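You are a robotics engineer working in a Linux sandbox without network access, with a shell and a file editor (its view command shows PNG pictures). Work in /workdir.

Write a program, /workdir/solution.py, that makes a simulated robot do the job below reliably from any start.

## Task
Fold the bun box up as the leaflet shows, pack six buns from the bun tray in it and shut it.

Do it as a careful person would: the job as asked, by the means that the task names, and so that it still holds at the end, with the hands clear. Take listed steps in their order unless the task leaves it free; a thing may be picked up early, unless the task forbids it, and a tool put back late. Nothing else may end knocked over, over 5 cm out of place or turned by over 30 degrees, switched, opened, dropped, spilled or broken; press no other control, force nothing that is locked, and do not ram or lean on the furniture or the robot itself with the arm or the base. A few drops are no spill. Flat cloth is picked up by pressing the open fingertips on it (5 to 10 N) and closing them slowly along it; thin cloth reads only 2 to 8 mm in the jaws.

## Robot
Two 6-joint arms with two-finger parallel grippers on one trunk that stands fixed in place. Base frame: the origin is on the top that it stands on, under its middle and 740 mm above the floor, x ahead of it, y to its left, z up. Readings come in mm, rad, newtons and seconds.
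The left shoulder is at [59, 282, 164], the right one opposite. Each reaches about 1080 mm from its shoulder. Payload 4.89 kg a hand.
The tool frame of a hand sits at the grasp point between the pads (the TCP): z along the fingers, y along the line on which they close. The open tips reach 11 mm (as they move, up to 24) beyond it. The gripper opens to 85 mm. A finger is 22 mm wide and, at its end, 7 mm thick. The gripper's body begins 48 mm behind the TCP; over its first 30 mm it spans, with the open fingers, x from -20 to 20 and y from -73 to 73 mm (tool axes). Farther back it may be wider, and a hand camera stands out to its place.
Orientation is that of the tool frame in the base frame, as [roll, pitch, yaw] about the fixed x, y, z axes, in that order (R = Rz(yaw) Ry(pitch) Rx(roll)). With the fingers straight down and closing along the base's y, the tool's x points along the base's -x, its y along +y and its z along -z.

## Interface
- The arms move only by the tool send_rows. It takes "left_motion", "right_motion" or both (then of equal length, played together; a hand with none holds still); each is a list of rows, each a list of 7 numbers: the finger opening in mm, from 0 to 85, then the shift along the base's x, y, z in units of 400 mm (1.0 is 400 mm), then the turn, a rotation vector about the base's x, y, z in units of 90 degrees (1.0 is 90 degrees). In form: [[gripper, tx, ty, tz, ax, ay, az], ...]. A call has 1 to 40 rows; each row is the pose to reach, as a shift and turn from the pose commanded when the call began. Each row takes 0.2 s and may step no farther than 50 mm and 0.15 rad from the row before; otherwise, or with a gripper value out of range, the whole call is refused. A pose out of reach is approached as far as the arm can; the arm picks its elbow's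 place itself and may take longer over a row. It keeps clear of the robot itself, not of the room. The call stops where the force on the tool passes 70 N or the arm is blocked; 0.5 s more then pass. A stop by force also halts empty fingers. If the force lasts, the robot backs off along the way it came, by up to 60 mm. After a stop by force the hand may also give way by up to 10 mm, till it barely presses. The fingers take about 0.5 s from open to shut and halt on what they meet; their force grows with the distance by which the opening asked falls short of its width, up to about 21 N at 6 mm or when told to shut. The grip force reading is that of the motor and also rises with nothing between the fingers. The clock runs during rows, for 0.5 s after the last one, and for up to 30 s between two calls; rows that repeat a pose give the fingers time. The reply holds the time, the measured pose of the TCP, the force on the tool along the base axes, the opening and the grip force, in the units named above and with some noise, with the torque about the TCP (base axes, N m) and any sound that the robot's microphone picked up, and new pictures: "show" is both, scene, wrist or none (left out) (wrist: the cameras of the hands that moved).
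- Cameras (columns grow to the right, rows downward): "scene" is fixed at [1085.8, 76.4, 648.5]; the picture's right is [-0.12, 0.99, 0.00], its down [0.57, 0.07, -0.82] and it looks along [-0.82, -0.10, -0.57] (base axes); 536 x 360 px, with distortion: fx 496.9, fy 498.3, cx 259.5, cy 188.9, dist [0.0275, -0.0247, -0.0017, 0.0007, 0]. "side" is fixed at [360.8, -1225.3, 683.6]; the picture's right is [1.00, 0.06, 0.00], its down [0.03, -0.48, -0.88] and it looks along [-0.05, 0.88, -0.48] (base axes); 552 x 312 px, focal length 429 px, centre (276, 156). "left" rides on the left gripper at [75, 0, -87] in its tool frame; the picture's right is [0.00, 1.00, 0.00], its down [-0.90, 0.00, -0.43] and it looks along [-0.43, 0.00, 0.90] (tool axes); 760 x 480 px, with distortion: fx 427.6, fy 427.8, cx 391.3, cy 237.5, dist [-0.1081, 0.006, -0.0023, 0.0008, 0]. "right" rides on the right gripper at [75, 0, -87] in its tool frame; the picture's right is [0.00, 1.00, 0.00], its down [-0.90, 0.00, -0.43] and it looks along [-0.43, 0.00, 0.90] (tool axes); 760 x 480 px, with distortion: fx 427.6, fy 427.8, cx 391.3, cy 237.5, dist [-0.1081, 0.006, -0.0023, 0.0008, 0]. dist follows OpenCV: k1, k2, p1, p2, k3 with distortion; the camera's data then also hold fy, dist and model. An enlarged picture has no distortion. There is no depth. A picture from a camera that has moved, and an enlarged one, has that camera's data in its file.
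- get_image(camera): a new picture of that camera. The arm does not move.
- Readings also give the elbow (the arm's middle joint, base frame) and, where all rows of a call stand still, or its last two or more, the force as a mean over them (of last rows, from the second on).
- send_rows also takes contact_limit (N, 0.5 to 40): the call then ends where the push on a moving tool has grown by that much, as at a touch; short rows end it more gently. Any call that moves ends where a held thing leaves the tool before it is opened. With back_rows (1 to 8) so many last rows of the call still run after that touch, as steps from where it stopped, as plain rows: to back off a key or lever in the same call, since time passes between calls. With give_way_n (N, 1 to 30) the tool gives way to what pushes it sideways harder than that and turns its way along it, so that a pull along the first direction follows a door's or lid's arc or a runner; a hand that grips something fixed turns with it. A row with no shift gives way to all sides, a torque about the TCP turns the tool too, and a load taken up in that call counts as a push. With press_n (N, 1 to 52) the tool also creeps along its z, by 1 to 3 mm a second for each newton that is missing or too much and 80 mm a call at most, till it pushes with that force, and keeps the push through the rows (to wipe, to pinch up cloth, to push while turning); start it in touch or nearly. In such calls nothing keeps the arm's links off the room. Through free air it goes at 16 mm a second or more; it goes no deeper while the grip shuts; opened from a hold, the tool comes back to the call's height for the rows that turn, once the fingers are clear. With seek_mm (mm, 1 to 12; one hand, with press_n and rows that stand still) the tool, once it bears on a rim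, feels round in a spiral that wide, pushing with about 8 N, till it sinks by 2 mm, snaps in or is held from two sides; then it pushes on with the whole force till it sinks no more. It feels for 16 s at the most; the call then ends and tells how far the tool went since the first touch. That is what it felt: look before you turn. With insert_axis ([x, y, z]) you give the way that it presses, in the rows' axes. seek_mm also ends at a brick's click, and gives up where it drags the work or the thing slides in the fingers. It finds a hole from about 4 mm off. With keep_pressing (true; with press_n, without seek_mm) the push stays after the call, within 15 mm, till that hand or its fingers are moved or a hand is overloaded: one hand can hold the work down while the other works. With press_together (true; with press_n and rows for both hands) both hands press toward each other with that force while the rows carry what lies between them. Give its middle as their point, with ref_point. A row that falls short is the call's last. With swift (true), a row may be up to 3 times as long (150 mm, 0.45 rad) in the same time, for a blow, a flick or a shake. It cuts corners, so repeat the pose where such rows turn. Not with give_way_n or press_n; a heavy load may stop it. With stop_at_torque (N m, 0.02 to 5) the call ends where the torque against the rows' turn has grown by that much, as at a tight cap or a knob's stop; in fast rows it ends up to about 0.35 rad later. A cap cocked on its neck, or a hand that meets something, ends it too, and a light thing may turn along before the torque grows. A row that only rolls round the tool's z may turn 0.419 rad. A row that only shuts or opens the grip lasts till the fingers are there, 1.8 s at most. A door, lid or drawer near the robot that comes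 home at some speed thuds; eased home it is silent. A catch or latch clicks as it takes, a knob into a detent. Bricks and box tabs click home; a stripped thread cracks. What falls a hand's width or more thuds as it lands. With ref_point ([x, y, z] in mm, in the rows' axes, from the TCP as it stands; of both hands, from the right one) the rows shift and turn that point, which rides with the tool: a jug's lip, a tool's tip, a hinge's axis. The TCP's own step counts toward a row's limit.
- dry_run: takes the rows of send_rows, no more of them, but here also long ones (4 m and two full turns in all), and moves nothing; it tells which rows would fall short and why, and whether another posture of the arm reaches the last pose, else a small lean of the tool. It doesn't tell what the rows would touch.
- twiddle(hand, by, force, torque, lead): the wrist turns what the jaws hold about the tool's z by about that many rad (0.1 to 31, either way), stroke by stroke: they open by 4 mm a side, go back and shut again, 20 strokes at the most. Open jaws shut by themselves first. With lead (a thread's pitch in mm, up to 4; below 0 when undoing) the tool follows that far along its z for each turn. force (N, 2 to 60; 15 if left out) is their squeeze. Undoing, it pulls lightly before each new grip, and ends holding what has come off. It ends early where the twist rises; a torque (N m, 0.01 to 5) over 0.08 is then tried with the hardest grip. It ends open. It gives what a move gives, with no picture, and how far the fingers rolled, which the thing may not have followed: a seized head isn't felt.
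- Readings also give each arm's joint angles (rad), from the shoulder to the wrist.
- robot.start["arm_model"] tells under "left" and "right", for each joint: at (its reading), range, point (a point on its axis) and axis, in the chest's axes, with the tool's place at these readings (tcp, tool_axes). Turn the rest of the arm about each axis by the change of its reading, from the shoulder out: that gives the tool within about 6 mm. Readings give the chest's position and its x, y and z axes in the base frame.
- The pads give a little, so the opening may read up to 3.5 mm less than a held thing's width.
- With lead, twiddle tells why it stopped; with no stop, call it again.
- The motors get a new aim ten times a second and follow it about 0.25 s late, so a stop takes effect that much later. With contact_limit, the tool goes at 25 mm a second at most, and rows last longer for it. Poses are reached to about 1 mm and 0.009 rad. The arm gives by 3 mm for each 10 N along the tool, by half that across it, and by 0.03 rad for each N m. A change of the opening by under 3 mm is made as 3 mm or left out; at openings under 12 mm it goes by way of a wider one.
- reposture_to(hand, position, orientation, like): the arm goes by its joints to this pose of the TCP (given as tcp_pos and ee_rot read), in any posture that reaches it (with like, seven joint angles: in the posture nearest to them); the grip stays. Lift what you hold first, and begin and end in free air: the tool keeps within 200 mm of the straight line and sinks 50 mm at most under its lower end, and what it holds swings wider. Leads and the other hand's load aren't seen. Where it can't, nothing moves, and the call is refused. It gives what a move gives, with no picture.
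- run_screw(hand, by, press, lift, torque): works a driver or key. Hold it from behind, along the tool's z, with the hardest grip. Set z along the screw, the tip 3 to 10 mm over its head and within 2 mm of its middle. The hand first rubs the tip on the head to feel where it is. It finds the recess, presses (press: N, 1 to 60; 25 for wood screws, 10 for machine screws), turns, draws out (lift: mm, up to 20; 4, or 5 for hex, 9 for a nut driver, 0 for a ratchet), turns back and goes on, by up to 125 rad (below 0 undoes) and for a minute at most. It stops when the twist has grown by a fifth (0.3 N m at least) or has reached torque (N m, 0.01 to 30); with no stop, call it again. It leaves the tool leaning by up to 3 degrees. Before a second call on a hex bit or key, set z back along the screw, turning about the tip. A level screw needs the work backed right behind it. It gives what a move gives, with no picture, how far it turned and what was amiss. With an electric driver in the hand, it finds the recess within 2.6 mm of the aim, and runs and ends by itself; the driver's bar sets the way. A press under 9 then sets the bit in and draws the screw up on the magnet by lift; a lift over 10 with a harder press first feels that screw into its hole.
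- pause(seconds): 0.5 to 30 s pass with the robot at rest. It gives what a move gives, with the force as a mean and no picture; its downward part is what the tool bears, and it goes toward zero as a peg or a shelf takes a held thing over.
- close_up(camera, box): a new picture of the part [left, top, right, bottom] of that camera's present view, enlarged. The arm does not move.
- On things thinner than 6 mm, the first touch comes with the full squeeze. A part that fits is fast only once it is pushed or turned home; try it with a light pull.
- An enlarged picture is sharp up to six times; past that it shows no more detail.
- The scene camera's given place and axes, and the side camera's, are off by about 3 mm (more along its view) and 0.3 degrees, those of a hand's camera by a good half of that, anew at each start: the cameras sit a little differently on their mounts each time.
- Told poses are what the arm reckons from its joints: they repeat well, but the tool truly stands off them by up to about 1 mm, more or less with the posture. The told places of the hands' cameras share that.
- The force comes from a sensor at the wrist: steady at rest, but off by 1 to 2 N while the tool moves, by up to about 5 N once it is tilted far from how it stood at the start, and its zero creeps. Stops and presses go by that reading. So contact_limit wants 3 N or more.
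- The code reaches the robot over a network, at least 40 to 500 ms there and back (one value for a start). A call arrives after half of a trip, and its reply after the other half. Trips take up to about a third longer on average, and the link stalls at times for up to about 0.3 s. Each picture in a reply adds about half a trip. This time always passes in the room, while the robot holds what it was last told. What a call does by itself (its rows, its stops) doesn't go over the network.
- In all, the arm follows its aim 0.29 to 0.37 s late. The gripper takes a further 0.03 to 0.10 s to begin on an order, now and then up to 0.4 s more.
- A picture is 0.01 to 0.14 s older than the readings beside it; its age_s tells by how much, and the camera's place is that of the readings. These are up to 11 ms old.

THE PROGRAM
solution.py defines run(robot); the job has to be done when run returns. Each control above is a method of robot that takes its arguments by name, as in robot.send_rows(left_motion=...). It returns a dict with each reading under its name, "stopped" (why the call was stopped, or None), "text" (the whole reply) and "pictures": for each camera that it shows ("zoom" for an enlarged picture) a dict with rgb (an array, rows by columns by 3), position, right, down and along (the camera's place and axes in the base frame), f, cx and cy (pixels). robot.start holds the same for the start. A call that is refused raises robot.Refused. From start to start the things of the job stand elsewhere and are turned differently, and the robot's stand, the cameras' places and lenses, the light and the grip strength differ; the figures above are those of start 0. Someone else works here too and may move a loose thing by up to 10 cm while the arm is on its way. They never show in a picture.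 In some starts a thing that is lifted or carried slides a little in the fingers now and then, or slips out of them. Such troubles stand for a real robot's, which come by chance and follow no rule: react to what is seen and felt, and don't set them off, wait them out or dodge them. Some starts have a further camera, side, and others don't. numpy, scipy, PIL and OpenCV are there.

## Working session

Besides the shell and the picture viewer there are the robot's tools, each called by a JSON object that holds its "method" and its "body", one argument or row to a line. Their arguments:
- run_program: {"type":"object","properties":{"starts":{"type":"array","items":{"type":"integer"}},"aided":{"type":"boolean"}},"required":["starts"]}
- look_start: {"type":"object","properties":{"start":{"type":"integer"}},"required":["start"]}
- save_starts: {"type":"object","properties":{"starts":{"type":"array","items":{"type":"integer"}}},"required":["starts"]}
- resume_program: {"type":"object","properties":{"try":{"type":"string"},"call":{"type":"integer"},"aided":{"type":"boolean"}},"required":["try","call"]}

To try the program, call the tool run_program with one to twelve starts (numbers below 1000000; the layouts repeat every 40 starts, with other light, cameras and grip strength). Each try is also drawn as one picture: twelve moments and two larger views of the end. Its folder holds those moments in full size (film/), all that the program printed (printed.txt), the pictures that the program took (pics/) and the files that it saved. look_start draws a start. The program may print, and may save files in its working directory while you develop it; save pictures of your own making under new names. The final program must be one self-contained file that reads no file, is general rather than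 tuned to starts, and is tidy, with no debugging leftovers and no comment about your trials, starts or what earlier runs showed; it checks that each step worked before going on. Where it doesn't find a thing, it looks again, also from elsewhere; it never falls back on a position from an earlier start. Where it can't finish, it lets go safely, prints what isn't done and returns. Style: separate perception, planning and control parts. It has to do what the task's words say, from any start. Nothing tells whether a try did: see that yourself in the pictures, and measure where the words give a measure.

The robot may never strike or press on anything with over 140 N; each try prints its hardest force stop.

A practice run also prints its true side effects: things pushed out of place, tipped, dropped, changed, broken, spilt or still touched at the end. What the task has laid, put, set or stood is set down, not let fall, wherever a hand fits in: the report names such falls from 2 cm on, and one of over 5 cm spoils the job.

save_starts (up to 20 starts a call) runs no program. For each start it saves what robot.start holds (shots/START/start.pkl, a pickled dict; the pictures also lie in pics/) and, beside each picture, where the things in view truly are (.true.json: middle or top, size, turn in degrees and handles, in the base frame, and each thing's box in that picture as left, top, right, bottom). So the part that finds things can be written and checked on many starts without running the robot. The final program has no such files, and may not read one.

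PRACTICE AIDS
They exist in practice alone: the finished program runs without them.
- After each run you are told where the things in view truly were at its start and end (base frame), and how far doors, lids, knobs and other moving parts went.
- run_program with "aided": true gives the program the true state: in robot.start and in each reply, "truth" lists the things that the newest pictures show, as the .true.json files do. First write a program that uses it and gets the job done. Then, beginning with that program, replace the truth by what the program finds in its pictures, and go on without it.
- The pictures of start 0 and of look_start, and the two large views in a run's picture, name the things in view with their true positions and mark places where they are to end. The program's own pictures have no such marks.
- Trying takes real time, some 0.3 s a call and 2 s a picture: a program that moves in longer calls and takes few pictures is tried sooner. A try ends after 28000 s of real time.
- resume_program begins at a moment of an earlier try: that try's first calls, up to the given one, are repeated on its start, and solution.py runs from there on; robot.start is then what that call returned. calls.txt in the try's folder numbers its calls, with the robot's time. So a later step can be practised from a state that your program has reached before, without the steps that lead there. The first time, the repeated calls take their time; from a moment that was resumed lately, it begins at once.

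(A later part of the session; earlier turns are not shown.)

```bash
cd /workdir && cat src/30_view.py src/32_room.py
```

```text
# ---------------------------------------------------------------- perception

CARD_TINT = vec(0.17, 0.26)  # log(red / green) and log(green / blue) of the card; a bun has twice that


class View:
    """A picture without distortion. `brown` is 0 on grey things, 1 on card and about 2 on a bun."""

    def __init__(self, picture, blockers, error):
        self.origin = vec(*picture['position'])
        self.axes = np.column_stack([picture[key] for key in ('right', 'down', 'along')])
        self.focal = vec(picture['f'], picture.get('fy', picture['f']))
        self.centre = vec(picture['cx'], picture['cy'])
        self.blockers, self.error = blockers, error
        rgb = np.float32(picture['rgb'])
        if picture.get('dist') is not None:
            K = np.diag([*self.focal, 1])
            K[:2, 2] = self.centre
            rgb = cv2.undistort(rgb, K, vec(*picture['dist']))
        self.size = vec(*rgb.shape[1::-1])
        logs = np.log(cv2.GaussianBlur(rgb, (0, 0), 0.7) + 6)
        self.light = logs.mean(2)
        tint = logs[..., :2] - logs[..., 1:]
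        lit = tint[self.light > np.log(70)]
        low, high = np.percentile(lit.sum(1), (10, 35))
        tint -= np.median(lit[(lit.sum(1) >= low) & (lit.sum(1) <= high)], 0)
        self.brown = np.float32(np.minimum(tint.sum(2) / CARD_TINT.sum(),
                                           tint[..., 0] / CARD_TINT[0] + 0.4))

    def project(self, points, mount=np.zeros(6)):
        """Pixels of points; mount shifts and turns the camera in its own axes."""
        p = (points - self.origin) @ self.axes - mount[:3]
        p = p - np.cross(np.radians(mount[3:]), p)
        return p[..., :2] / np.maximum(p[..., 2:], 10) * self.focal + self.centre

    def frames(self, pixels):
        return ((pixels > 3) & (pixels < self.size - 4)).all(-1)

    def sees(self, points):
        """Which points are in the picture and not hidden by the robot."""
        seen = self.frames(self.project(points)) & ((points - self.origin) @ self.axes[:, 2] > 30)
        ends = points[seen][:, None]
        rays = Capsules(ends * 0 + self.origin, ends, vec(0))
        seen[seen] = clearance(rays, self.blockers) > 4
        return seen

    def from_above(self, image, height, step):
        """An image as it lies on a level plane, and where it shows that plane."""
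        seen = np.uint8(self.sees(table_grid(height, 10)))
        pixels = self.project(table_grid(height, step))
        seen = cv2.resize(cv2.erode(seen, None), pixels.shape[1::-1]) > 0
        return sample(image, pixels), seen & self.frames(pixels)


TABLE_LOW, TABLE_HIGH = vec(-500, -800), vec(900, 800)


def table_grid(height, step):
    """Points over the robot's surroundings, indexed by x and y."""
    x, y = np.meshgrid(*(np.arange(low + step / 2, high, step)
                         for low, high in zip(TABLE_LOW, TABLE_HIGH)), indexing='ij')
    return np.stack([x, y, 0 * x + height], -1)


def sample(image, pixels):
    pixels = np.float32(np.clip(pixels, -9, 9999))
    return cv2.remap(image, pixels[..., 0], pixels[..., 1], cv2.INTER_LINEAR,
                     borderMode=cv2.BORDER_REPLICATE)


def box_solids(spot, folds):
    """The corners of each panel."""
    return [to_world(spot, np.vstack([on_panel(frame, PANELS[name].outline, level)
                                      for level in (0, CARD)]))
            for name, frame in panel_frames(folds).items()]


def filled(shape, clouds):
    mask = np.zeros(shape, np.uint8)
    for cloud in clouds:
        hull = cv2.convexHull(np.int32(np.clip(cloud, -5000, 5000) * 8))
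        cv2.fillConvexPoly(mask, hull, 1, shift=3)
    return mask


def search_box(views, folds, near=(200, 0), yaws=range(0, 360, 5)):
    """The spot at which the box's shape covers the card in the views best."""
    step, half = 5, 90
    maps = []
    for view in views:
        brown, seen = view.from_above(view.brown, CARD, step)
        maps.append(np.float32(np.clip(1 - 2.5 * abs(brown - 1), -1, 1) * seen))
    best = (-np.inf, None)
    for yaw in yaws:
        solids, score = box_solids((*near, yaw), folds), 0
        for view, card in zip(views, maps):
            eye = view.origin
            shadows = [eye + (s - eye) * (eye[2] - CARD) / np.maximum(eye[2] - s[:, 2:], 40)
                       for s in solids]
            inside = filled((2 * half + 1,) * 2, [(s[:, 1::-1] - near[::-1]) / step + half
                                                  for s in shadows])
            pattern = 2 * np.float32(inside) - cv2.dilate(inside, np.ones((11, 11)))
            score = score + cv2.filter2D(card, -1, pattern, borderType=cv2.BORDER_CONSTANT)
        at = np.unravel_index(score.argmax(), score.shape)
        best = max(best, (score[at], (*(TABLE_LOW + (vec(*at) + 0.5) * step), yaw)))
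    return vec(*best[1])


OUTLINES = {name: along_outline(panel.outline, 6) for name, panel in PANELS.items()}


def outline_points(spot, folds):
    """Points along the panels' edges: on the underside, on the top, and a little farther along."""
    parts = []
    for name, frame in panel_frames(folds).items():
        points, ways = OUTLINES[name]
        parts.append([on_panel(frame, points, 0), on_panel(frame, points, CARD),
                      on_panel(frame, points + ways, 0)])
    return to_world(spot, np.concatenate(parts, 1))


def silhouette(view, spot, folds, mount):
    """The edge points that stand against the background: level, index, pixel and outward normal."""
    points = outline_points(spot, folds)
    under, top, farther = pixels = view.project(points, mount)
    mask = filled(view.brown.shape, [view.project(s, mount) for s in box_solids(spot, folds)])
    index = np.tile(np.flatnonzero(view.sees(points[1])), 2)
    normal = unit(farther - under)[index, ::-1] * vec(1, -1)
    normal[len(index) // 2:] *= -1
    level = np.int_(dot((top - under)[index], normal) > 0)
    at = pixels[level, index]
    if not len(at):
        return level, index, at, normal
    beside = at[:, None] + normal[:, None] * vec(2.5, 5, 8)[:, None]
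    keep = (sample(mask, beside) == 0).all(1) & view.frames(beside).all(1)
    return level[keep], index[keep], at[keep], normal[keep]


def edge_offsets(view, at, normal, reach):
    """How far out along each normal the card ends, and whether it does so within reach."""
    steps = np.arange(-reach - 3, reach + 4.)
    line = at[:, None] + normal[:, None] * steps[:, None]
    brown = np.clip(sample(view.brown, line), 0, 1.2)
    inner, outer = (brown[:, :-6] + brown[:, 1:-5]) / 2, (brown[:, 5:-1] + brown[:, 6:]) / 2
    drop = (inner - outer) * (inner > 0.7) * (outer < 0.6) * view.frames(line[:, 3:-3])
    slope = brown[:, 2:-4] - brown[:, 4:-2]
    best = (drop * (1 + slope) * (1 - 0.3 * abs(steps[3:-3]) / reach)).argmax(1)
    rows = np.arange(len(at))
    window = brown[rows[:, None], best[:, None] + np.arange(1, 6)]
    share = (window - outer[rows, best, None]) / np.maximum(drop[rows, best, None], 0.1)
    return steps[best + 3] + share.sum(1) - 2.5, drop[rows, best] > 0.35


Fit = namedtuple('Fit', 'spot folds share error')


def fit_box(views, spot, folds, loose, reaches=(24, 16, 8, 4, 3)):
    """Fits the box's silhouette to the views. `loose` tells how far each free fold may be off."""
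    names, size = list(loose), 3 + len(loose)
    start = np.concatenate([spot, [folds.get(name, 0) for name in names], np.zeros(6 * len(views))])
    spread = np.concatenate([(40, 40, 15), list(loose.values())]
                            + [np.repeat((view.error, view.error / 10), 3) for view in views])
    state = start.copy()

    def shape(values):
        return values[:3], {**folds, **dict(zip(names, values[3:]))}

    for reach in reaches:
        nudged = [outline_points(*shape(state[:size] + 0.1 * e)) for e in np.eye(size)]
        points = outline_points(*shape(state[:size]))
        slopes, misses, wanted = [np.zeros((0, len(state)))], [np.zeros(0)], 0
        for i, view in enumerate(views):
            own = slice(size + 6 * i, size + 6 * i + 6)
            level, index, at, normal = silhouette(view, *shape(state[:size]), state[own])
            if not len(at):
                continue
            offset, found = edge_offsets(view, at, normal, reach)
            moved = [view.project(p[level, index], state[own]) for p in nudged]
            moved += [view.project(points[level, index], state[own] + 0.1 * e) for e in np.eye(6)]
            slope = np.zeros((len(at), len(state)))
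            slope[:, np.r_[:size, own]] = dot(np.array(moved) - at, normal).T / 0.1
            slopes.append(slope[found])
            misses.append(offset[found])
            wanted += len(at)
        slope, miss = np.vstack(slopes), np.concatenate(misses)
        change = np.zeros(len(state))
        for scale in (reach, reach / 2, reach / 4, reach / 4):
            weight = 1 / (1 + ((miss - slope @ change) / scale) ** 2) ** 2 / reach ** 2
            doubt = np.linalg.inv(slope.T * weight @ slope + np.diag(spread ** -2.))
            change = doubt @ (slope.T * weight @ miss + (start - state) / spread ** 2)
        state += change
    share = np.sum(abs(miss - slope @ change) < 2) / (wanted + 10)
    return Fit(*shape(state[:size]), share, np.sqrt(doubt[0, 0] + doubt[1, 1] + 4 * doubt[2, 2]))


def shows_rather(views, spot, folds, instead):
    """From -1 to 1: how much more the views show the box with these folds than with the others."""
    votes = [np.zeros(0)]
    for view in views:
        one, two = (filled(view.brown.shape, [view.project(s) for s in box_solids(spot, shape)])
                    for shape in (folds, instead))
        for shape, mask, sign in ((folds, one > two, 1), (instead, two > one, -1)):
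            points = outline_points(spot, shape)[1]
            points = np.vstack([points, (points + np.roll(points, 5, 0)) / 2])
            points = points[view.sees(points)]
            if len(points):
                pixels = view.project(points)[:, None] + 4 * heading(np.arange(0, 360, 60))[:, :2]
                telling = (sample(cv2.erode(np.uint8(mask), None), pixels) > 0) & view.frames(pixels)
                votes.append(sign * np.sign(sample(view.brown, pixels)[telling] - 0.55) / view.error)
    votes = np.concatenate(votes)
    return votes.sum() / (abs(votes).sum() + 5)
def bun_map(views, step):
    """From above: 1 where the views show a bun, -1 where they show none, 0 where none sees."""
    total, count = 0, 0.2
    for view in views:
        brown, seen = view.from_above(view.brown, 20, step)
        total, count = total + np.clip(3 * (brown - 1.3), -1, 1) * seen, count + seen
    return np.float32(total / count)


def bun_scores(views, step):
    """From above: up to 1 where a bun-coloured disc of a bun's size lies."""
    span = np.arange(-14, 15) * step
    radius = np.hypot(*np.meshgrid(span, span))
    disc, ring = radius < BUN_RADIUS - 2, abs(radius - BUN_RADIUS - 10) < 5
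    pattern = 0.6 * disc / disc.sum() - 0.4 * ring / ring.sum()
    return cv2.filter2D(bun_map(views, step), -1, pattern)


def search_tray(views):
    """The tray's spot, from the pattern of its buns, and how clearly each bun shows."""
    step, best = 4, (-np.inf,)
    scores = bun_scores(views, step)
    for yaw in range(0, 180, 2):
        shifts = np.int_(np.round(to_world((0, 0, yaw), TRAY_PLACES)[:, :2] / step))
        each = np.array([np.roll(scores, -shift, (0, 1)) for shift in shifts])
        total = np.maximum(each, 0).sum(0)
        i, j = np.unravel_index(total.argmax(), total.shape)
        best = max(best, (total[i, j], i, j, yaw, list(each[:, i, j])))
    return vec(*(TABLE_LOW + (vec(*best[1:3]) + 0.5) * step), best[3]), vec(*best[4])


def find_buns(views, least=0.45):
    """The places of all buns that the views show."""
    step, buns = 3, []
    scores = bun_scores(views, step)
    while scores.max() > least:
        i, j = np.unravel_index(scores.argmax(), scores.shape)
        buns.append(vec(*(TABLE_LOW + (vec(i, j) + 0.5) * step), 0))
        cv2.circle(scores, (int(j), int(i)), 14, -1, -1)
    return buns


# The middles of the leaflet's pictures, and of the white between them: across and up the board.
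LEAFLET_PICTURES = [(u, v) for u in (-150, -50, 52, 153) for v in (135, 226)] + [
    (-148, 50), (-25, 47), (130, 45)]
LEAFLET_WHITE = [(u, v) for u in (-197, -101, 1, 103, 197) for v in (110, 185, 262)] + [
    (-88, 25), (-85, 75), (60, 25), (60, 65), (193, 45), (0, 292), (100, 292)]


def on_leaflet(points):
    u, v = np.transpose(points)
    return np.stack([u, v * sin(LEAFLET_LEAN), v * cos(LEAFLET_LEAN)], -1)


def search_leaflet(views, box):
    """The spot of the leaflet's foot, somewhere beyond the box's lid, and how well it matches."""
    marks = on_leaflet(LEAFLET_PICTURES + LEAFLET_WHITE)
    pictures = len(LEAFLET_PICTURES)
    browns = [cv2.GaussianBlur(np.clip(view.brown, 0, 1), (0, 0), 2) for view in views]

    def scores(spots):
        points = dot(yaw_matrix(spots[:, 2])[:, None], marks[:, None]) + (spots * vec(1, 1, 0))[:, None]
        total = 0
        for view, brown in zip(views, browns):
            pixels = view.project(points)
            seen, value = view.frames(pixels), sample(brown, pixels)
            means = [(value * seen)[:, part].sum(1) / (seen[:, part].sum(1) + 1e-6)
                     for part in (slice(pictures), slice(pictures, None))]
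            facing = dot(view.origin - spots * vec(1, 1, 0), heading(spots[:, 2] - 90)) > -150
            total = total + (means[0] - means[1]) * facing * np.minimum(
                seen[:, :pictures].sum(1), seen[:, pictures:].sum(1) / 2)
        return total

    grid = np.array(list(itertools.product(range(-500, 501, 20), range(200, 801, 20), [0])))
    spots = np.vstack([to_world(box, grid) + (box[2] + yaw) * UP for yaw in range(-60, 61, 5)])
    for size in (1, 0.4, 0.15):
        found = np.concatenate([scores(part) for part in np.array_split(spots, 4)])
        best = spots[np.argsort(-found)[:12]]
        spots = (best[:, None] + size * vec(10, 10, 2.5) * list(
            itertools.product((-1, 0, 1), repeat=3))).reshape(-1, 3)
    return best[0], found.max()


def search_table_edge(views, leaflet, on_table):
    """The table's front edge: the line that the views agree on at the table's height.

    Gives a spot on the edge with y toward the wall, and how clearly the edge shows.
    """
    step, best = 2, (-np.inf, None)
    maps = []
    for view in views:
        light, seen = view.from_above(view.light, 0, step)
        brown = view.from_above(view.brown, 0, step)[0]
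        bare = cv2.erode(np.uint8(seen & (brown < 0.6)), np.ones((7, 7)))
        maps.append(np.dstack([light / 0.06, brown / 0.15, bare]).astype(np.float32))
    along = np.arange(-700, 700, 8)
    for yaw in leaflet[2] + np.arange(-32, 32, 0.5):
        inward = heading(yaw + 90)
        foot = leaflet[:2] @ inward[:2]
        offsets = np.arange(foot - 720, min(foot - 480, np.min(on_table @ inward)), 2)
        if len(offsets) < 5:
            continue
        points = along[:, None] * heading(yaw) + offsets[:, None, None] * inward
        cells = ((points[..., :2] - TABLE_LOW) / step - 0.5)[..., ::-1]
        total = 0
        for view, image in zip(views, maps):
            strip = sample(image, cells)
            bare = strip[1:-1, :, 2] * np.all(cells[1:-1] > 0, -1)
            contrast = norm(cv2.blur((strip[2:] - strip[:-2])[..., :2], (9, 1)))
            votes = ((np.minimum(contrast, 1) - 0.4) * bare).sum(1)
            total = total + cv2.dilate(votes, np.ones(1 + 2 * int(view.error))).ravel()
        best = max(best, (total.max(), (*(offsets[1 + total.argmax()] * inward[:2]), yaw)))
    return vec(*best[1]), best[0]
```

```bash
cd /workdir && cat src/40_room.py src/42_ways.py
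```

```text
# ---------------------------------------------------------------- planning: the room

TABLE_DEPTH = 890
ARMS_APART = 8
MAP_STEP = 3
PASSING_OUT, PASSING_HEIGHTS = (280, 310, 340, 420, 520, 620), (150, 210, 280, 350)


def grown(group, by):
    return group._replace(r=group.r + by)


def lying(spot, group):
    return Capsules(to_world(spot, group.a), to_world(spot, group.b), group.r)


def rectangle_distance(spot, points, middle, half):
    beyond = abs(to_local(spot, points)[..., :2] - middle) - half
    return norm(np.maximum(beyond, 0)) + np.minimum(beyond.max(-1), 0)


def box_capsules(folds):
    """The edges and diagonals of the panels that stand off the table, in the box frame."""
    items = [((0, 0, -50), (0, 0, -50), 0)]
    for name, frame in panel_frames(folds).items():
        corners = on_panel(frame, PANELS[name].outline)
        if corners[:, 2].max() > 8 and name != 'rim':
            items += [(corners[i - 1], corners[i], 2) for i in range(len(corners))]
            items += [(corners[i], corners[i + 2], 2) for i in range(2)]
    return capsules(*items)


def box_points(*shapes):
    """Points along the box's edges in each of these shapes, in the box frame."""
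    points = np.vstack([on_panel(frame, np.vstack([along_outline(PANELS[name].outline, 35)[0],
                                                   PANELS[name].outline]))
                        for folds in shapes for name, frame in panel_frames(folds).items()])
    return points[np.unique(np.round(points / (12, 12, 45) + (0, 0, 0.4)), axis=0,
                            return_index=True)[1]]


class Room:
    """What the arms and the box have to keep clear of. A margin below 0 is too close."""

    def __init__(self, edge, leaflet, tray, buns):
        self.edge, self.leaflet, self.tray, self.buns = edge, leaflet, tray, buns
        across = LEAFLET_HALF_WIDTH - 10
        self.board = lying(leaflet, capsules(*[(*on_leaflet([(-across, v), (across, v)]), 42)
                                               for v in np.linspace(20, LEAFLET_LENGTH - 15, 6)]))
        self.free = self.free_maps()
        self.caution = 0  # grows while the controller finds the arms too close
        self.swings = dict.fromkeys(HANDS, (-180, 180))
        self.swings = {hand: self.swing_range(hand) for hand in HANDS}

    def swing_range(self, hand):
        """How far an arm can swing to each side before the room stops it."""
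        stances = np.array([[[(SIDE[hand] * -10 + way * bearing, out, height, 0, 0, 0)
                              for bearing in range(0, 160, 2)]
                             for out, height in itertools.product(PASSING_OUT, PASSING_HEIGHTS)]
                            for way in (-1, 1)], float)
        arm = Arm(hand, posed(hand, stances, 0))
        passed = arm.swing[np.minimum.accumulate(self.arm_margin(arm), -1) > 0]
        return passed.min(initial=0), passed.max(initial=0)

    def inside(self, points):
        """How far points lie in from the table's front edge."""
        return to_local(self.edge, points)[..., 1]

    def low_things(self, but=None):
        rim = vec(*(TRAY_HALF - 4), 6) * [(1, 1, 1), (1, -1, 1), (-1, -1, 1), (-1, 1, 1)]
        rim = lying(self.tray, capsules(*[(rim[i - 1], rim[i], 11) for i in range(4)]))
        buns = [(bun + 10 * UP, bun + 10 * UP, BUN_RADIUS + 3)
                for bun in self.buns if bun is not but]
        return join(rim, capsules(*buns)) if buns else rim

    def leaflet_margin(self, body):
        """How far the shoulder and the upper arm are from the leaflet and the room behind it."""
        up = body.b[..., 1, :] - body.a[..., 1, :]
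        points = [body.a[..., 0, :], body.b[..., 0, :], body.a[..., 1, :] + up / 6,
                  body.a[..., 1, :] + up / 3]
        x, y, z = np.moveaxis(to_local(self.leaflet, points), -1, 0)
        outside = np.stack([z * sin(LEAFLET_LEAN) - y * cos(LEAFLET_LEAN),
                            abs(x) - LEAFLET_HALF_WIDTH,
                            y * sin(LEAFLET_LEAN) + z * cos(LEAFLET_LEAN) - LEAFLET_LENGTH], -1)
        return (norm(np.maximum(outside, 0)) + np.minimum(outside.max(-1), 0)).min(0) - 62

    def arm_margin(self, arm, things=None):
        """`things` are what the hand may not touch; the tray and its buns if left out."""
        body = arm.body
        depth = np.maximum(self.inside(body.a), self.inside(body.b)) + body.r
        height = (np.minimum(body.a[..., 2], body.b[..., 2]) - body.r)[..., WRIST:FINGERS]
        fixed = join(grown(MAST, 10), grown(PEDESTAL[other(arm.hand)], 20), self.board)
        low, high = self.swings[arm.hand]
        return np.minimum.reduce([
            8 * np.minimum(arm.swing - low, high - arm.swing) + 10,
            arm.own_margin() - 6 - self.caution / 2, TABLE_DEPTH - 15 - depth.max(-1), height.min(-1),
            self.leaflet_margin(body), clearance(some(body, slice(2, None)), fixed),
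            clearance(some(body, slice(HAND, None)), things or self.low_things())])

    def free_maps(self):
        """From above: the margin of card that lies flat, stands as a wall, or stands higher.

        Flat card slides under the robot's feet.
        """
        at = table_grid(0, MAP_STEP)
        flat = np.minimum.reduce([
            rectangle_distance(self.tray, at, 0, TRAY_HALF) - 8, TABLE_DEPTH - 20 - self.inside(at),
            rectangle_distance(self.leaflet, at, (0, 100), (LEAFLET_HALF_WIDTH, 100)) - 25])
        base = np.minimum(*(norm(at[..., :2] - shoulder[:2]) for shoulder in SHOULDER.values()))
        wall = np.minimum.reduce([flat, norm(at) - 60, norm(at + 60 * X) - 70, base - 88])
        return np.stack([flat, wall, np.minimum(wall, base - 215)])

    def box_margin(self, spots, points):
        """The margin of the box's points at each of the spots."""
        at = (points[:, 0] + 1j * points[:, 1]) * np.exp(1j * np.radians(spots[:, 2:]))
        cells = [np.clip(np.int_((part + spots[:, i:i + 1] - TABLE_LOW[i]) / MAP_STEP),
                         0, self.free.shape[1 + i] - 1) for i, part in enumerate((at.real, at.imag))]
        return self.free[(np.digitize(points[:, 2], (5, 90)), *cells)].min(1)

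    def support(self, spots, points):
        """How far the outermost of these points of the box frame lies inside the table's edge."""
        at = dot(yaw_matrix(spots[:, 2])[:, None], np.asarray(points, float)[..., None, :])
        return self.inside(at + (spots * (1, 1, 0))[:, None]).min(-1)
# ---------------------------------------------------------------- planning: the ways of the hands
# Each class below is one way for a hand to do one step, in the box frame. Its `poses` mark out
# the room that the hand needs; the first of them hovers over the start.

HOVER = 175
STANDING = {'wall': 91, 'ear': 86, 'wing': 92, 'flap': 54}


def hover(pose, height=HOVER):
    return pose._replace(p=vec(*pose.p[:2], max(height, pose.p[2])))


def leaning(toward, degrees):
    """The way that the fingers point when the hand leans toward a side."""
    return DOWN * cos(degrees) - toward * sin(degrees)


class Way:
    poses = None
    cost = 0
    alone = 0  # how many of the poses come before the other hand joins in
    bears = np.zeros((1, 3))  # points that need the table under them
    line = None  # a point on the line along which the hand pushes, and the line's normal
    touch = None  # where the fingertip comes down, and the card's edge beside it

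    def beside(self, hold):
        """How far the push passes by the place at which the other hand holds."""
        return abs((hold.point - self.line[0]) @ self.line[1]) if self.line else 0


class Swing(Way):
    """A shut fingertip bears on the free edge of a flat panel and swings it round its crease."""

    def __init__(self, name, radius, peak, offset, closing, lean):
        self.out, self.radius, self.peak = PANELS[name].out, radius, peak
        along = np.cross(UP, self.out)
        self.crease = self.out * PANELS[name].hinge + offset + 1.3 * UP
        self.R = tool_axes(leaning(along, lean), turn(UP, closing) @ along)
        deep, wide = (11, 7) if closing % 180 == 0 else (7, 11)
        self.corner = (self.R[:, 2] * tip_reach(0) - self.out * deep
                       + np.sign(lean) * wide * leaning(along, lean - 90))
        edge = self.crease + self.out * radius
        self.start = self.bearing(edge + 8 * self.out + 4 * UP)
        self.poses = stack([hover(self.start), self.start, self.at(60, radius),
                            self.at(peak, radius), hover(self.at(100, radius + 12))])
        self.cost = 3 * abs(lean) + 25 * (closing % 180 > 0)
        self.bears, self.line = self.crease[None], (self.crease, along)
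        self.touch = (edge + (8 + deep) * self.out, edge)

    def bearing(self, point):
        """The pose with the fingertip's leading lower corner at a point."""
        return Pose(point - self.corner, self.R, 0)

    def at(self, angle, radius):
        return self.bearing(self.crease + radius * (self.out * cos(angle) + UP * sin(angle))
                            + 1.3 * (self.out * sin(angle) - UP * cos(angle)))


class FrontSwing(Swing):
    """The front wall is swung up and its top rolled over; the jaws then pinch the inner wall in."""

    TUCK = ((-5, 38, -82), (-5, 38, -82), (5, 38, -82), (12, 39, -81), (20, 40, -79), (30, 42, -77),
            (38, 43, -76), (45, 44, -76), (54, 46, -76), (62, 48, -76), (66, 50, -76), (66, 50, -76))

    def __init__(self, offset, closing):
        super().__init__('front', 105.5, 90, offset, closing, 0)
        self.cost, self.x = 0, offset[0]
        self.poses = stack([hover(self.start), self.start, self.at(50, 105), self.at(90, 105),
                            self.rolled_over(80), self.jaws(-82, -29, 57), self.jaws(-77, -50, 4),
                            hover(self.jaws(-77, -50, 4))])

    def jaws(self, outer, inner, height, gap=None):
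        """The pose with the pads at these two places along y."""
        wide = inner - outer
        return Pose(vec(self.x, (outer + inner) / 2, height + tip_reach(wide)), self.R,
                    wide if gap is None else gap)

    def raised(self, angle):
        return shifted(self.at(angle, 105.5 - angle / 45), 2.5 * Y)

    def rolled_over(self, angle, gap=0):
        radius = 52 - angle / 22.5
        inner = -78.5 + radius * sin(angle) - 1.5 * cos(angle)
        return self.jaws(inner - gap, inner, 52.5 + radius * cos(angle) + 1.5 * sin(angle))

    def tucked(self, angle, radius, outer):
        """One finger outside the front wall, the other on the inner wall, which hangs at this angle."""
        return self.jaws(outer, -67 + radius * cos(angle) + 1.5 * sin(angle),
                         52.5 - radius * sin(angle) + 1.5 * cos(angle))


class BackSwing(Swing):
    """A fingertip in the flap's crease swings the lid and the back wall up as one."""

    def __init__(self, offset, closing):
        super().__init__('back', 190, 106, offset, closing, 0)
        self.start = self.bearing(self.crease + 226 * Y + 4 * UP)
        self.poses = stack([hover(self.start), self.start, self.at(0, 188), self.at(45, 187),
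                            self.at(80, 186), self.at(106, 185), hover(self.at(50, 215), 260)])
        self.bears = np.array([self.crease, self.crease - 100 * Y])
        self.line, self.touch = None, (self.crease + 208 * Y, self.crease + 190 * Y)

    def at(self, angle, radius):
        back = turn(X, -np.interp(angle, (10, 45), (0, 20)))
        corner = super().at(angle, radius).p + self.corner
        return Pose(corner - back @ self.corner, back @ self.R, 0)


class EarPush(Way):
    """The side of a shut fingertip turns an ear in, low down and past its place."""

    BEHIND, PEAK, CLEAR = -62, 144, 68

    def __init__(self, sx, sy, flip):
        self.crease, self.out, self.inward = vec(99 * sx, 71 * sy, 9), sy * Y, -sx * X
        self.flip = flip
        self.poses = stack([hover(self.at(self.BEHIND))]
                           + [self.at(angle) for angle in (self.BEHIND, -20, 0, 20, 40, 60, 90, 144)]
                           + [hover(self.at(self.CLEAR))])

    def behind(self, angle):
        return self.out * sin(angle) - self.inward * cos(angle)

    def at(self, angle):
        normal = self.behind(angle)
        z = unit(DOWN - 0.1 * normal)
        R = tool_axes(z, np.cross(z, self.flip * self.behind(np.clip(angle, -20, 90))))
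        beside = CARD / 2 + 11 * abs(normal @ R[:, 0]) + 7 * abs(normal @ R[:, 1])
        return tip_at(self.crease + 38 * self.behind(angle + 90) + beside * normal, R)


class LidPush(Way):
    """The open jaws straddle the lid: the rear finger lays it over, the front one tucks the flap."""

    TUCK = ((-105, 88), (-88, 82), (-78, 79), (-68, 77), (-57, 74), (-57, 74), (-58, 71), (-58, 71),
            (-61, 68), (-61, 68), (-64, 65), (-64, 65), (-68, 63), (-68, 63))
    AHEAD = 18  # the box may slide under the push on its lid; it is pushed on to this far ahead
    alone = 3

    def __init__(self, flip):
        self.R = tool_axes(DOWN, flip * Y)
        self.start = shifted(self.behind(42, 51, 122), 28 * Y)
        self.poses = stack([hover(self.start, 265), self.start, self.behind(90, 112, 125),
                            self.behind(90, 160, 120), self.before(-57 - self.AHEAD, 74),
                            self.before(-110 - self.AHEAD, 53), hover(self.before(-130, 53))])
        self.bears = np.array([(x, y, 0) for x in (-90, 90) for y in (-90, 65)])

    def behind(self, wall, lid, radius):
        """The rear finger on the lid's outside; both angles are from the table."""
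        tip = (vec(0, 74, 1.5) + 50.5 * vec(0, cos(wall), sin(wall))
               + radius * vec(0, cos(lid), sin(lid)) + 1.5 * vec(0, sin(lid), -cos(lid)))
        return tip_at(tip - 42.5 * Y, self.R, 85)

    def before(self, y, z):
        """The front finger's inner tip at this place."""
        return tip_at(vec(0, y + 42.5, z), self.R, 85)


class Pack(Way):
    """The jaws set the buns down, with the fingers in the gaps between them."""

    PLACES = np.array([(x, y, CARD) for y in (32, -23) for x in (-58, 58, 0)], float)

    def __init__(self, closing):
        self.R = tool_axes(DOWN, heading(closing))
        self.poses = stack([hover(around_bun(vec(0, -23, 0), self.R), 130)]
                           + [around_bun(place, self.R) for place in self.PLACES])
        self.bears = np.array([(x, y, 0) for x in (-70, 70) for y in (-45, 55)])


def around_bun(bun, R):
    return tip_at(vec(*bun[:2], 12), R, 52)


class Hold(Way):
    """The shut fingertips press a flat panel down on the table."""

    def __init__(self, point, toward, lean, closing):
        self.point = vec(*point, CARD)
        self.down = tip_at(self.point, tool_axes(leaning(heading(toward), lean),
                                                 heading(toward + closing)))
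        self.above = shifted(self.down, (5 + 11 * sin(lean)) * UP)
        self.poses = stack([hover(self.down, 125), self.down])
        self.cost, self.bears = abs(lean - 15), self.point[None]


class Pinch(Way):
    """The jaws pinch a standing wall."""

    def __init__(self, point, across, lean, height):
        R = tool_axes(leaning(np.cross(UP, across), lean), across)
        self.down = tip_at(vec(*point, height), R)._replace(gap=36)
        self.poses = stack([hover(self.down, 125), self.down])
        self.lean, self.cost = lean, 2 * abs(lean)


class Drag(Way):
    """The open fingertips press on the flat blank and take it along."""

    def __init__(self, y, closing):
        self.down = tip_at(vec(0, y, CARD), tool_axes(DOWN, heading(closing)), 60)
        self.poses = stack([hover(self.down, 125), self.down])
        self.lean, self.cost = 0, abs(y - 30) / 2


class Backstop(Way):
    """The side of a shut fingertip stands behind the back wall."""

    def __init__(self, flip, back, lean):
        self.R = turn(X, -back) @ tool_axes(leaning(X, lean), flip * Y)
        self.poses = stack([hover(self.at(45), 150), self.at(45), self.at(-LidPush.AHEAD)])
        self.cost = abs(lean) + back - 30

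    def at(self, behind):
        return tip_at(vec(0, 82.5 + behind, 44), self.R)


class Step:
    """The ways to work and to hold for one step, and which of them go together."""

    def __init__(self, name, works, holds, before, after, between=()):
        self.name, self.works, self.after = name, works, {**before, **after}
        self.points = box_points(before, self.after, *({**before, **shape} for shape in between))
        walls = join(box_capsules(before), box_capsules(self.after))
        self.holds = [hold for hold in holds if not isinstance(hold, Hold)
                      or clearance(hand_capsules(hold.poses), walls).min() > 6]
        if self.holds:
            self.holding = stack([hold.poses for hold in self.holds])
            self.pairs = [self.partners(work) for work in works]

    def partners(self, work):
        holding = hand_capsules(self.holding)
        apart = [clearance(holding, hand_capsules(Pose(*pose))).min(1) for pose in zip(*work.poses)]
        fits = np.min(apart[work.alone:], 0) > ARMS_APART
        return np.flatnonzero(fits & [work.beside(hold) <= 31 for hold in self.holds])

    def only(self, work, hold):
        step = copy.copy(self)
        step.works = [work]
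        if hold:
            step.holds, step.holding, step.pairs = [hold], stack([hold.poses]), [[0]]
        return step


def holds_at(xs, ys):
    return [Hold(point, toward, lean, closing) for point in itertools.product(xs, ys)
            for toward in range(0, 360, 45) for lean in (12, 24, 36)
            for closing in range(0, 360, 90)]


def swings(name, radius, peak, offsets):
    return [Swing(name, radius, peak, offset, closing, lean) for offset in offsets
            for closing in (0, 180) for lean in (0, -18, 18)]


def pinches(walls, height):
    return [Pinch(point, flip * across, lean, height) for point, across in walls
            for flip in (1, -1) for lean in (0, -25, 25)]


def grips_of(folds):
    """The ways to take the box along."""
    walls = [((99 * sx, 0), X) for side, sx in SIDES.items() if f'{side} wall' in folds]
    walls += [((0, -70.5), Y)] * ('inner' in folds)
    return pinches(walls, 36) or [Drag(y, closing) for y in (-20, 30, 80)
                                  for closing in range(0, 360, 90)]


def make_step(name, folds):
    """The step that folds this panel when the box has these folds."""
    words = name.split()
    sx, kind = SIDES.get(words[0]), words[-1]
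    if kind == 'wall':
        ears = {f'{words[0]} {end} ear': -33 for end in ENDS}
        return Step(name, swings(name, 50.5, 160, [y * Y for y in (0, -35, 35)]),
                    holds_at((-55 * sx, -30 * sx), (-30, 0, 30)), folds,
                    {name: STANDING[kind], **ears}, [{name: 10}, {name: 50}])
    if kind == 'ear':
        return Step(name, [EarPush(sx, ENDS[words[1]], flip) for flip in (1, -1)],
                    holds_at((-50 * sx, 0, 50 * sx), (-40, 30, 100)), folds, {name: STANDING[kind]})
    if kind == 'front':
        return Step(name, [FrontSwing(x * X, closing) for x in (0, -15, 15) for closing in (90, 270)],
                    holds_at((-30, 0, 30), (25, 35)), folds,
                    {'front': 90, 'rim': 85, 'inner': 95}, [{name: 5}, {name: 50}])
    if kind == 'wing':
        return Step(name, swings(name, 44, 155, [y * Y for y in (205, 220)]),
                    holds_at((-50 * sx, -25 * sx), (180, 200, 220)), folds,
                    {name: STANDING[kind]}, [{name: 10}])
    if kind == 'flap':
        return Step(name, swings(name, 42, 106, [x * X for x in (0, -35, 35)]),
                    holds_at((-30, 0, 30), (160, 175)), folds, {name: STANDING[kind]}, [{name: 10}])
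    if kind == 'back':
        return Step(name, [BackSwing(x * X, closing) for x in (0, -30, 30) for closing in (0, 180)],
                    pinches([((x, -70.5), Y) for x in (0, -45, 45)], 28), folds,
                    {'back': 42, 'lid': 10}, [{name: 5}, {name: 25}])
    if kind == 'bun':
        return Step(name, [Pack(closing) for closing in range(45, 360, 90)], [], folds, {})
    return Step(name, [LidPush(flip) for flip in (1, -1)],
                [Backstop(flip, back, lean) for flip in (1, -1) for back in (30, 42)
                 for lean in (0, -25, 25)], folds, {'back': 89, 'lid': 90, 'flap': 88})
```

```bash
cd /workdir && cat src/44_plan.py src/46_route.py src/50_arms.py
```

```text
# ---------------------------------------------------------------- planning: where the box goes

Choice = namedtuple('Choice', 'cost step index hand work hold')
Carry = namedtuple('Carry', 'hand grip path')

STEADY = [(0, -10, 0), (0, 50, 0)]  # the box's weight bears between these points


def tight(margin):
    """The cost of a narrow margin."""
    return 4 * np.maximum(20 - margin, 0)


def rows_of(pose, index):
    return Pose(*(field[index] for field in pose))


def arm_rows(arm, index):
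    return Capsules(arm.body.a[index], arm.body.b[index], arm.body.r)


def each_placed(spots, pose):
    """Like placed, but with poses of their own for each spot."""
    M = yaw_matrix(spots[:, 2])[:, None]
    return Pose(dot(M, pose.p[..., None, :]) + (spots * (1, 1, 0))[:, None], M @ pose.R, pose.gap)


def work_margin(room, spots, hand, work):
    """The margin of one arm that goes one way, with the box at each of the spots."""
    margin = room.support(spots, work.bears) - 12
    if work.touch:
        finger, edge = (room.support(spots, [point]) for point in work.touch)
        margin = np.minimum(margin, 4 * np.maximum(finger - 4, -8 - np.maximum(finger, edge)))
    for part in (slice(2), slice(2, None)):
        open_ = np.flatnonzero(margin > 0)
        if len(open_):
            arm = Arm(hand, placed(spots[open_], rows_of(work.poses, part)))
            margin[open_] = np.minimum(margin[open_], room.arm_margin(arm).min(1))
    return margin


def with_holds(room, step, hand, spots, options, spare, random, tries=2500):
    """Pairs options (spot, work, margin) with ways for the other hand to hold the box."""
    s, w, margin = options
    each = max(1, tries // len(s))
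    o, h = np.array([(i, k) for i in range(len(s))
                     for k in random.permutation(step.pairs[w[i]])[:each]], int).reshape(-1, 2).T
    holder = Arm(other(hand), each_placed(spots[s[o]], rows_of(step.holding, h)))
    bears = np.array([hold.bears[0] for hold in step.holds])[h, None]
    margin = np.minimum.reduce([margin[o], room.arm_margin(holder).min(1),
                                room.support(spots[s[o]], bears) - 25])
    worker = Arm(hand, each_placed(spots[s], stack([step.works[k].poses for k in w])))
    first = step.works[0].alone
    for i, j in [(first, 0)] + [(i, -1) for i in range(first, worker.roll.shape[1])]:
        left = np.flatnonzero(margin > spare)
        apart = arm_clearance(arm_rows(worker, (o[left], i)), arm_rows(holder, (left, j)))
        margin[left] = np.minimum(margin[left], apart - ARMS_APART - room.caution)
    return [(s[o[k]], w[o[k]], margin[k], step.holds[h[k]]) for k in np.flatnonzero(margin > spare)]


def choose(room, step, hands, spots, costs, spare, random):
    """The cheapest way to do a step with the box at one of the spots, or None."""
    place = room.box_margin(spots, step.points)
    usable = np.flatnonzero(place > spare - 5)
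    choices = []
    for hand in hands if len(usable) else ():
        options = [(s, w, margin, None) for w, work in enumerate(step.works)
                   for s, margin in zip(usable, work_margin(room, spots[usable], hand, work))
                   if margin > spare]
        if options and step.holds:
            columns = [np.array(column) for column in list(zip(*options))[:3]]
            options = with_holds(room, step, hand, spots, columns, spare, random)
        for s, w, margin, hold in options:
            cost = costs[s] + step.works[w].cost + tight(min(margin, place[s] + 10))
            if hold:
                cost += hold.cost + step.works[w].beside(hold) / 2
            choices.append(Choice(cost, step, s, hand, step.works[w], hold))
    return cheapest(choices)


def cheapest(choices):
    return min(filter(None, choices), key=lambda choice: choice.cost, default=None)


class Moves:
    """The spots that the box can be slid to from where it lies, and the way to each."""

    CELL = vec(25, 25, 5)

    def __init__(self, room, spot, folds):
        self.room, self.grips = room, grips_of(folds)
        turns = np.arange(-36, 36) if folds else [0]
        cells = np.stack(np.meshgrid(np.arange(-20, 21), np.arange(-20, 21), turns), -1).reshape(-1, 3)
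        spots, home = spot + cells * self.CELL, ~cells.any(1)
        margin = np.minimum(room.support(spots, STEADY) - 40, 700 - norm(spots[:, :2]))
        margin[margin > -20] = np.minimum(margin[margin > -20],
                                          room.box_margin(spots[margin > -20], box_points(folds)))
        keep = (margin > min(0, margin[home][0] - 1)) | home
        self.spots, self.margin = spots[keep], np.maximum(margin[keep], 1)
        self.links = self.link(cells[keep])
        self.costs = np.where(home[keep], 0, np.inf)
        self.near = np.isfinite(self.spread(self.costs, self.margin)[0])
        self.legs = {}

    def link(self, cells):
        """The pairs of neighbouring cells, and how far they lie apart."""
        cells = cells - cells.min(0) + 1
        number = np.full(cells.max(0) + 2, -1)
        number[tuple(cells.T)] = np.arange(len(cells))
        if number.shape[2] > 3:
            number[..., 0], number[..., -1] = number[..., -2], number[..., 1]
        links = []
        for way in itertools.product((-1, 0, 1), repeat=3):
            ahead = number[tuple((cells + way).T)]
            there = np.flatnonzero(ahead >= 0)
            links.append((there, ahead[there], 0 * there + norm(self.CELL * way * (1, 1, 3)) / 4))
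        return [np.concatenate(column) for column in zip(*links)]

    def spread(self, costs, margin):
        """The least cost of each spot from starts with these costs, and the spot before it."""
        one, two, length = self.links
        free, starts, count = margin[two] > 0, np.flatnonzero(np.isfinite(costs)), len(costs)
        weights = np.r_[length[free] * (1 + tight(margin[two[free]]) / 40), costs[starts] + 100]
        graph = csr_matrix((weights, (np.r_[one[free], 0 * starts + count], np.r_[two[free], starts])),
                           (count + 1,) * 2)
        return [found[:count] for found in dijkstra(graph, indices=count, return_predecessors=True)]

    def extend(self, leans):
        """Adds the spots that one more leg reaches, with a grip that leans so. Gives the new ones."""
        before, legs = self.costs.copy(), dict(self.legs)
        taken = np.flatnonzero(np.isfinite(before))
        for hand, grip in itertools.product(HANDS, self.grips):
            if grip.lean not in leans:
                continue
            starts, margin = before + grip.cost, self.margin * self.near
            arm = Arm(hand, placed(self.spots[taken], grip.poses))
            starts[taken[self.room.arm_margin(arm).min(1) < 0]] = np.inf
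            if np.isinf(starts).all():
                continue
            arm = Arm(hand, placed(self.spots[self.near], grip.down))
            margin[self.near] = np.minimum(margin[self.near], self.room.arm_margin(arm))
            costs, previous = self.spread(starts, margin)
            better = np.flatnonzero(costs < self.costs)
            self.costs[better] = costs[better]
            self.legs.update(dict.fromkeys(better, (hand, grip, previous, legs)))
        new = np.flatnonzero(np.isinf(before) & np.isfinite(self.costs))
        return new[np.argsort(self.costs[new])]

    def carries(self, index):
        found, legs = [], self.legs
        while index in legs:
            hand, grip, previous, legs = legs[index]
            path = [index]
            while previous[path[0]] < len(previous):
                path.insert(0, previous[path[0]])
            found, index = [Carry(hand, grip, self.spots[path])] + found, path[0]
        return found


def plan_step(room, spot, folds, steps, hands, random):
    """One of the steps and the way to do it, with the carries that have to come first."""
    best = cheapest(choose(room, step, hands, spot[None], [0], 0, random) for step in steps)
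    if best and best.cost < 120:
        return best, []
    moves, index = Moves(room, spot, folds), None
    for leans in ([0], [0, -25, 25], [0, -25, 25]):
        order = moves.extend(leans)
        order = order[random.random(len(order)) < 250 / np.arange(1, len(order) + 1) ** 0.8]
        for part in np.array_split(order, 1 + len(order) // 150):
            if not len(part) or best and best.cost < moves.costs[part[0]] + 40:
                break
            for step in steps:
                choice = choose(room, step, hands, moves.spots[part], moves.costs[part], 5, random)
                if choice and (not best or choice.cost < best.cost):
                    best, index = choice, part[choice.index]
        if best:
            return best, moves.carries(index)
    raise NoRoom(f'no room for the {steps[0].name}')


def still_fits(room, spot, choice, random):
    step = choice.step.only(choice.work, choice.hold)
    return bool(choose(room, step, [choice.hand], spot[None], [0], -5, random))
# ---------------------------------------------------------------- planning: routes through the air

ROUTE_STEP = vec(40, 40, 40, 0.1, 0.1, 6)  # of the TCP in three directions, the tilts and the roll


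def along_route(corners):
    """Stances close enough together to be rows. The arm gets time to reach each corner."""
    stances = [corners[0]]
    for one, two in zip(corners, corners[1:]):
        change = (two - one) / ROUTE_STEP
        change[0] *= np.radians(max(one[1], two[1]))
        turned = norm(change[3:5]) + abs(change[5]) + abs(two[0] - one[0]) / ROUTE_STEP[5]
        count = int(np.ceil(max(norm(change[:3]), 0.8 * turned) - 0.01))
        stances += list(np.linspace(one, two, count + 1)[1:]) + [two] * (count > 0)
    return np.array(stances)


def detours(one, two, random):
    """Corners of routes from one stance to another, the plainest first."""
    yield [one, two]
    routes = []
    for height, out in itertools.product((0, *PASSING_HEIGHTS), (0, *PASSING_OUT)):
        lifted = [np.r_[end[:2], max(end[2], height), end[3:]] for end in (one, two)]
        passing = [vec(end[0], out, *end[2:3], 0, 0, end[5]) if out else end for end in lifted]
        routes.append([one, lifted[0], *passing, lifted[1], two])
        for roll in (one[5], two[5], 0):
            routes.append([one, lifted[0], *(np.r_[end[:5], roll] for end in passing), lifted[1], two])
    yield from sorted(routes, key=lambda corners: len(along_route(corners)))
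    for _ in range(150):
        vias = [vec(end[0], 450, 270, 0, 0, 0) + vec(25, 170, 110, 0.4, 0.4, 140)
                * random.uniform(-1, 1, 6) for end in (one, two)]
        yield [one, *vias, two]


def plan_route(room, things, hand, start, goal, obstacle, random):
    """The poses that take a hand past the other arm, which stands still; None if there is no way."""
    def margins(poses):
        arm = Arm(hand, poses)
        return np.minimum(room.arm_margin(arm, things),
                          arm_clearance(arm.body, obstacle) - ARMS_APART - room.caution)

    ends = margins(stack([start._replace(gap=goal.gap), goal]))
    if ends[1] < -12:
        return None
    best = (0, None)
    for corners in detours(stance_of(hand, start), stance_of(hand, goal), random):
        poses = posed(hand, along_route(corners), goal.gap)
        margin, rows = margins(poses), np.arange(len(poses.gap))
        least = np.minimum(ends[0] + 3 * rows, ends[1] + 3 * np.maximum(rows[::-1] - 1, 0)) - 3
        spare = np.where(margin < np.minimum(least, 15), margin, 15).min()
        if spare > best[0]:
            best = spare, [Pose(*pose) for pose in zip(*poses)][1:] + [goal]
        if spare >= 15:
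            break
    return best[1]


def parking(room, things, hand, pose, busy):
    """Poses in which an arm is well out of the way of `busy`, the nearest first."""
    now = stance_of(hand, pose)
    stances = np.array([(bearing, out, height, 0, 0, np.clip(now[5], -120, 120))
                        for bearing in range(-120, 121, 15) for out in (380, 500)
                        for height in (220, 330)], float)
    poses = posed(hand, stances, pose.gap)
    arm = Arm(hand, poses)
    apart = arm_clearance(arm.body, busy)
    costs = [len(along_route([now, stance])) for stance in stances] - np.minimum(apart, 150) / 20
    free = (room.arm_margin(arm, things) > 15) & (apart > 40)
    return [rows_of(poses, i) for i in np.argsort(costs) if free[i]]


def swept(hand, poses):
    """The capsules of an arm at all of these poses."""
    body = Arm(hand, poses).body
    count = body.a[..., 0, 0].size
    return Capsules(body.a.reshape(-1, 3), body.b.reshape(-1, 3), np.tile(body.r, count))


def plan_travel(room, things, now, goals, random):
    """Legs (hand, poses), one after the other, that take each hand to the first of its goal poses.

    A hand without goals makes way for all of the other's.
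    """
    def legs(stops):
        at, found = dict(now), []
        for hand, goal in stops:
            if goal is not at[hand]:
                obstacle = Arm(other(hand), at[other(hand)]).body
                found.append((hand, plan_route(room, things, hand, at[hand], goal, obstacle, random)))
                if not found[-1][1]:
                    return None
            at[hand] = goal
        return found

    ends = {hand: [rows_of(poses, 0)] for hand, poses in goals.items()}
    for idle in set(HANDS) - set(goals):
        busy = swept(other(idle), goals[other(idle)])
        clear = arm_clearance(Arm(idle, now[idle]).body, busy) > 30
        ends[idle] = [now[idle]] * int(clear) + parking(room, things, idle, now[idle], busy)[:12:3]
    pairs = [dict(zip(HANDS, pair)) for pair in itertools.product(*(ends[hand] for hand in HANDS))]
    plans = [[(first, pair[first]), (other(first), pair[other(first)])]
             for pair in pairs for first in HANDS]
    for stops in plans[:2 * len(pairs)]:
        (first, goal), (second, _) = stops
        busy = swept(first, stack([now[first], goal]))
        plans += [[(second, aside)] + stops
                  for aside in parking(room, things, second, now[second], busy)[:15:5]]
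    for stops in plans:
        found = legs(stops)
        if found is not None:
            return found
    raise NoRoom('no way for the arms')
# ---------------------------------------------------------------- control: the arms

MOST_ROWS, MOST_TURN = 40, 0.14


def rotation_between(one, two):
    return Rotation.from_matrix(two.R @ one.R.T).as_rotvec()


def as_rows(start, poses):
    return [[float(number) for number in (pose.gap, *(pose.p - start.p) / 400,
                                          *rotation_between(start, pose) * 2 / np.pi)]
            for pose in poses]


def spaced(start, poses, step):
    """The poses, with more between them where they lie farther apart than a row may go."""
    rows = []
    for pose in poses:
        shift, rotation = pose.p - start.p, rotation_between(start, pose)
        count = max(1, int(np.ceil(max(norm(shift) / step, norm(rotation) / MOST_TURN) - 1e-6)))
        rows += [Pose(start.p + shift * part, Rotation.from_rotvec(rotation * part).as_matrix()
                      @ start.R, pose.gap) for part in np.arange(1, count + 1) / count]
        start = pose
    return rows


class Arms:
    """Moves the hands by poses in the base frame, and reads the robot's senses."""

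    def __init__(self, robot):
        self.robot, self.reply, self.heard = robot, robot.start, ''
        self.aim = {hand: self.measured(hand) for hand in HANDS}

    def measured(self, hand):
        return Pose(vec(*self.reply[f'{hand}_tcp_pos']),
                    Rotation.from_euler('xyz', self.reply[f'{hand}_ee_rot']).as_matrix(),
                    float(np.clip(self.reply[f'{hand}_finger_gap'], 0, 85)))

    def force(self, hand):
        return vec(*self.reply[f'{hand}_force'])

    def settle(self, hand):
        """Counts the next move from where the hand is, which makes up for what it is off."""
        self.aim[hand] = self.measured(hand)._replace(gap=self.aim[hand].gap)

    def call(self, hand, rows, options):
        """Sends as many of the rows as go in one call. Gives the rest, and why it stopped."""
        aim = self.aim[hand]
        motion = as_rows(aim, itertools.takewhile(
            lambda row: norm(rotation_between(aim, row)) < 2.6, rows[:MOST_ROWS]))
        try:
            self.reply = self.robot.send_rows(**{f'{hand}_motion': motion}, **options)
        except self.robot.Refused as refusal:
            raise Trouble(f'a move was refused: {refusal}') from refusal
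        self.heard += ' '.join(re.findall('heard:(.*)', self.reply['text']))
        stopped = self.reply['stopped'] or 'out of reach' * ('out of reach' in self.reply['text'])
        row = re.search(r'row (\d+)', stopped)
        done = int(row[1]) if row else len(motion)
        self.aim[hand] = rows[done - 1]
        if stopped or 'press_n' in options:
            self.settle(hand)
        return rows[done - bool(stopped):], stopped

    def move(self, hand, poses, step=45, holding=False, **options):
        """Moves through the poses. With a contact_limit, tells whether the hand met something."""
        for _ in range(12):
            poses, stopped = self.call(hand, spaced(self.aim[hand], poses, step), options)
            if 'as much as was asked' in stopped:
                return True
            if stopped and (holding or 'left the tool' not in stopped):
                break
            if not poses:
                return False
        raise (Blocked if stopped == 'out of reach' else Trouble)(f'the {hand} hand: {stopped}')

    def try_out(self, hand, poses):
        """Makes sure, without moving, that the hand can go through the poses."""
        rows = spaced(self.aim[hand], poses, 20)
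        rows = [rows[int(i)] for i in np.linspace(0, len(rows) - 1, min(len(rows), MOST_ROWS))]
        if 'fall short' in self.robot.dry_run(**{f'{hand}_motion': as_rows(self.aim[hand], rows)})['text']:
            raise Blocked(f'the {hand} hand would not get through')

    def fly(self, hand, poses, step=45, holding=False):
        """A move that ends in free air."""
        self.move(hand, poses, step, holding)
        self.settle(hand)

    def lower(self, hand, pose, holding=False):
        """Goes over a pose, and down to it more slowly."""
        over = pose._replace(p=vec(*pose.p[:2], max(self.aim[hand].p[2], pose.p[2] + 12)))
        near = spaced(over, [shifted(pose, 12 * UP)], 28)
        self.fly(hand, [over, *near, *spaced(near[-1], [pose], 6)], holding=holding)

    def lift(self, hand, height, holding=False):
        """Goes straight up, slowly at first."""
        pose = self.aim[hand]
        self.fly(hand, [shifted(pose, 6 * UP), shifted(pose, 16 * UP),
                        hover(shifted(pose, 16 * UP), height)], 35, holding)

    def grip(self, hand, gap):
        """Sets the jaws' opening and gives what they then measure."""
        self.move(hand, [self.aim[hand]._replace(gap=gap)] * 3)
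        return self.measured(hand).gap

    def press(self, hand, force, **options):
        """Presses straight down."""
        before = self.force(hand)[2]
        for _ in range(3):
            self.move(hand, [self.aim[hand]] * 5, press_n=force, insert_axis=[0, 0, -1], **options)
            if self.force(hand)[2] - before > 0.6 * force:
                return
        raise Trouble(f'the {hand} hand finds nothing to press on')

    def wait(self, seconds):
        self.reply = self.robot.pause(seconds=seconds)

    def views(self, cameras=(*HANDS, 'scene')):
        bodies = {hand: Arm(hand, self.measured(hand)).body for hand in HANDS}
        views = []
        for camera in cameras:
            blockers = join(MAST, *PEDESTAL.values(), *(
                some(body, np.r_[:WRIST, HAND + 3:FINGERS + 2]) if hand == camera else body
                for hand, body in bodies.items()))
            picture = self.robot.get_image(camera=camera)['pictures'][camera]
            views.append(View(picture, blockers, 1.5 if camera in HANDS else 4))
        return views
```

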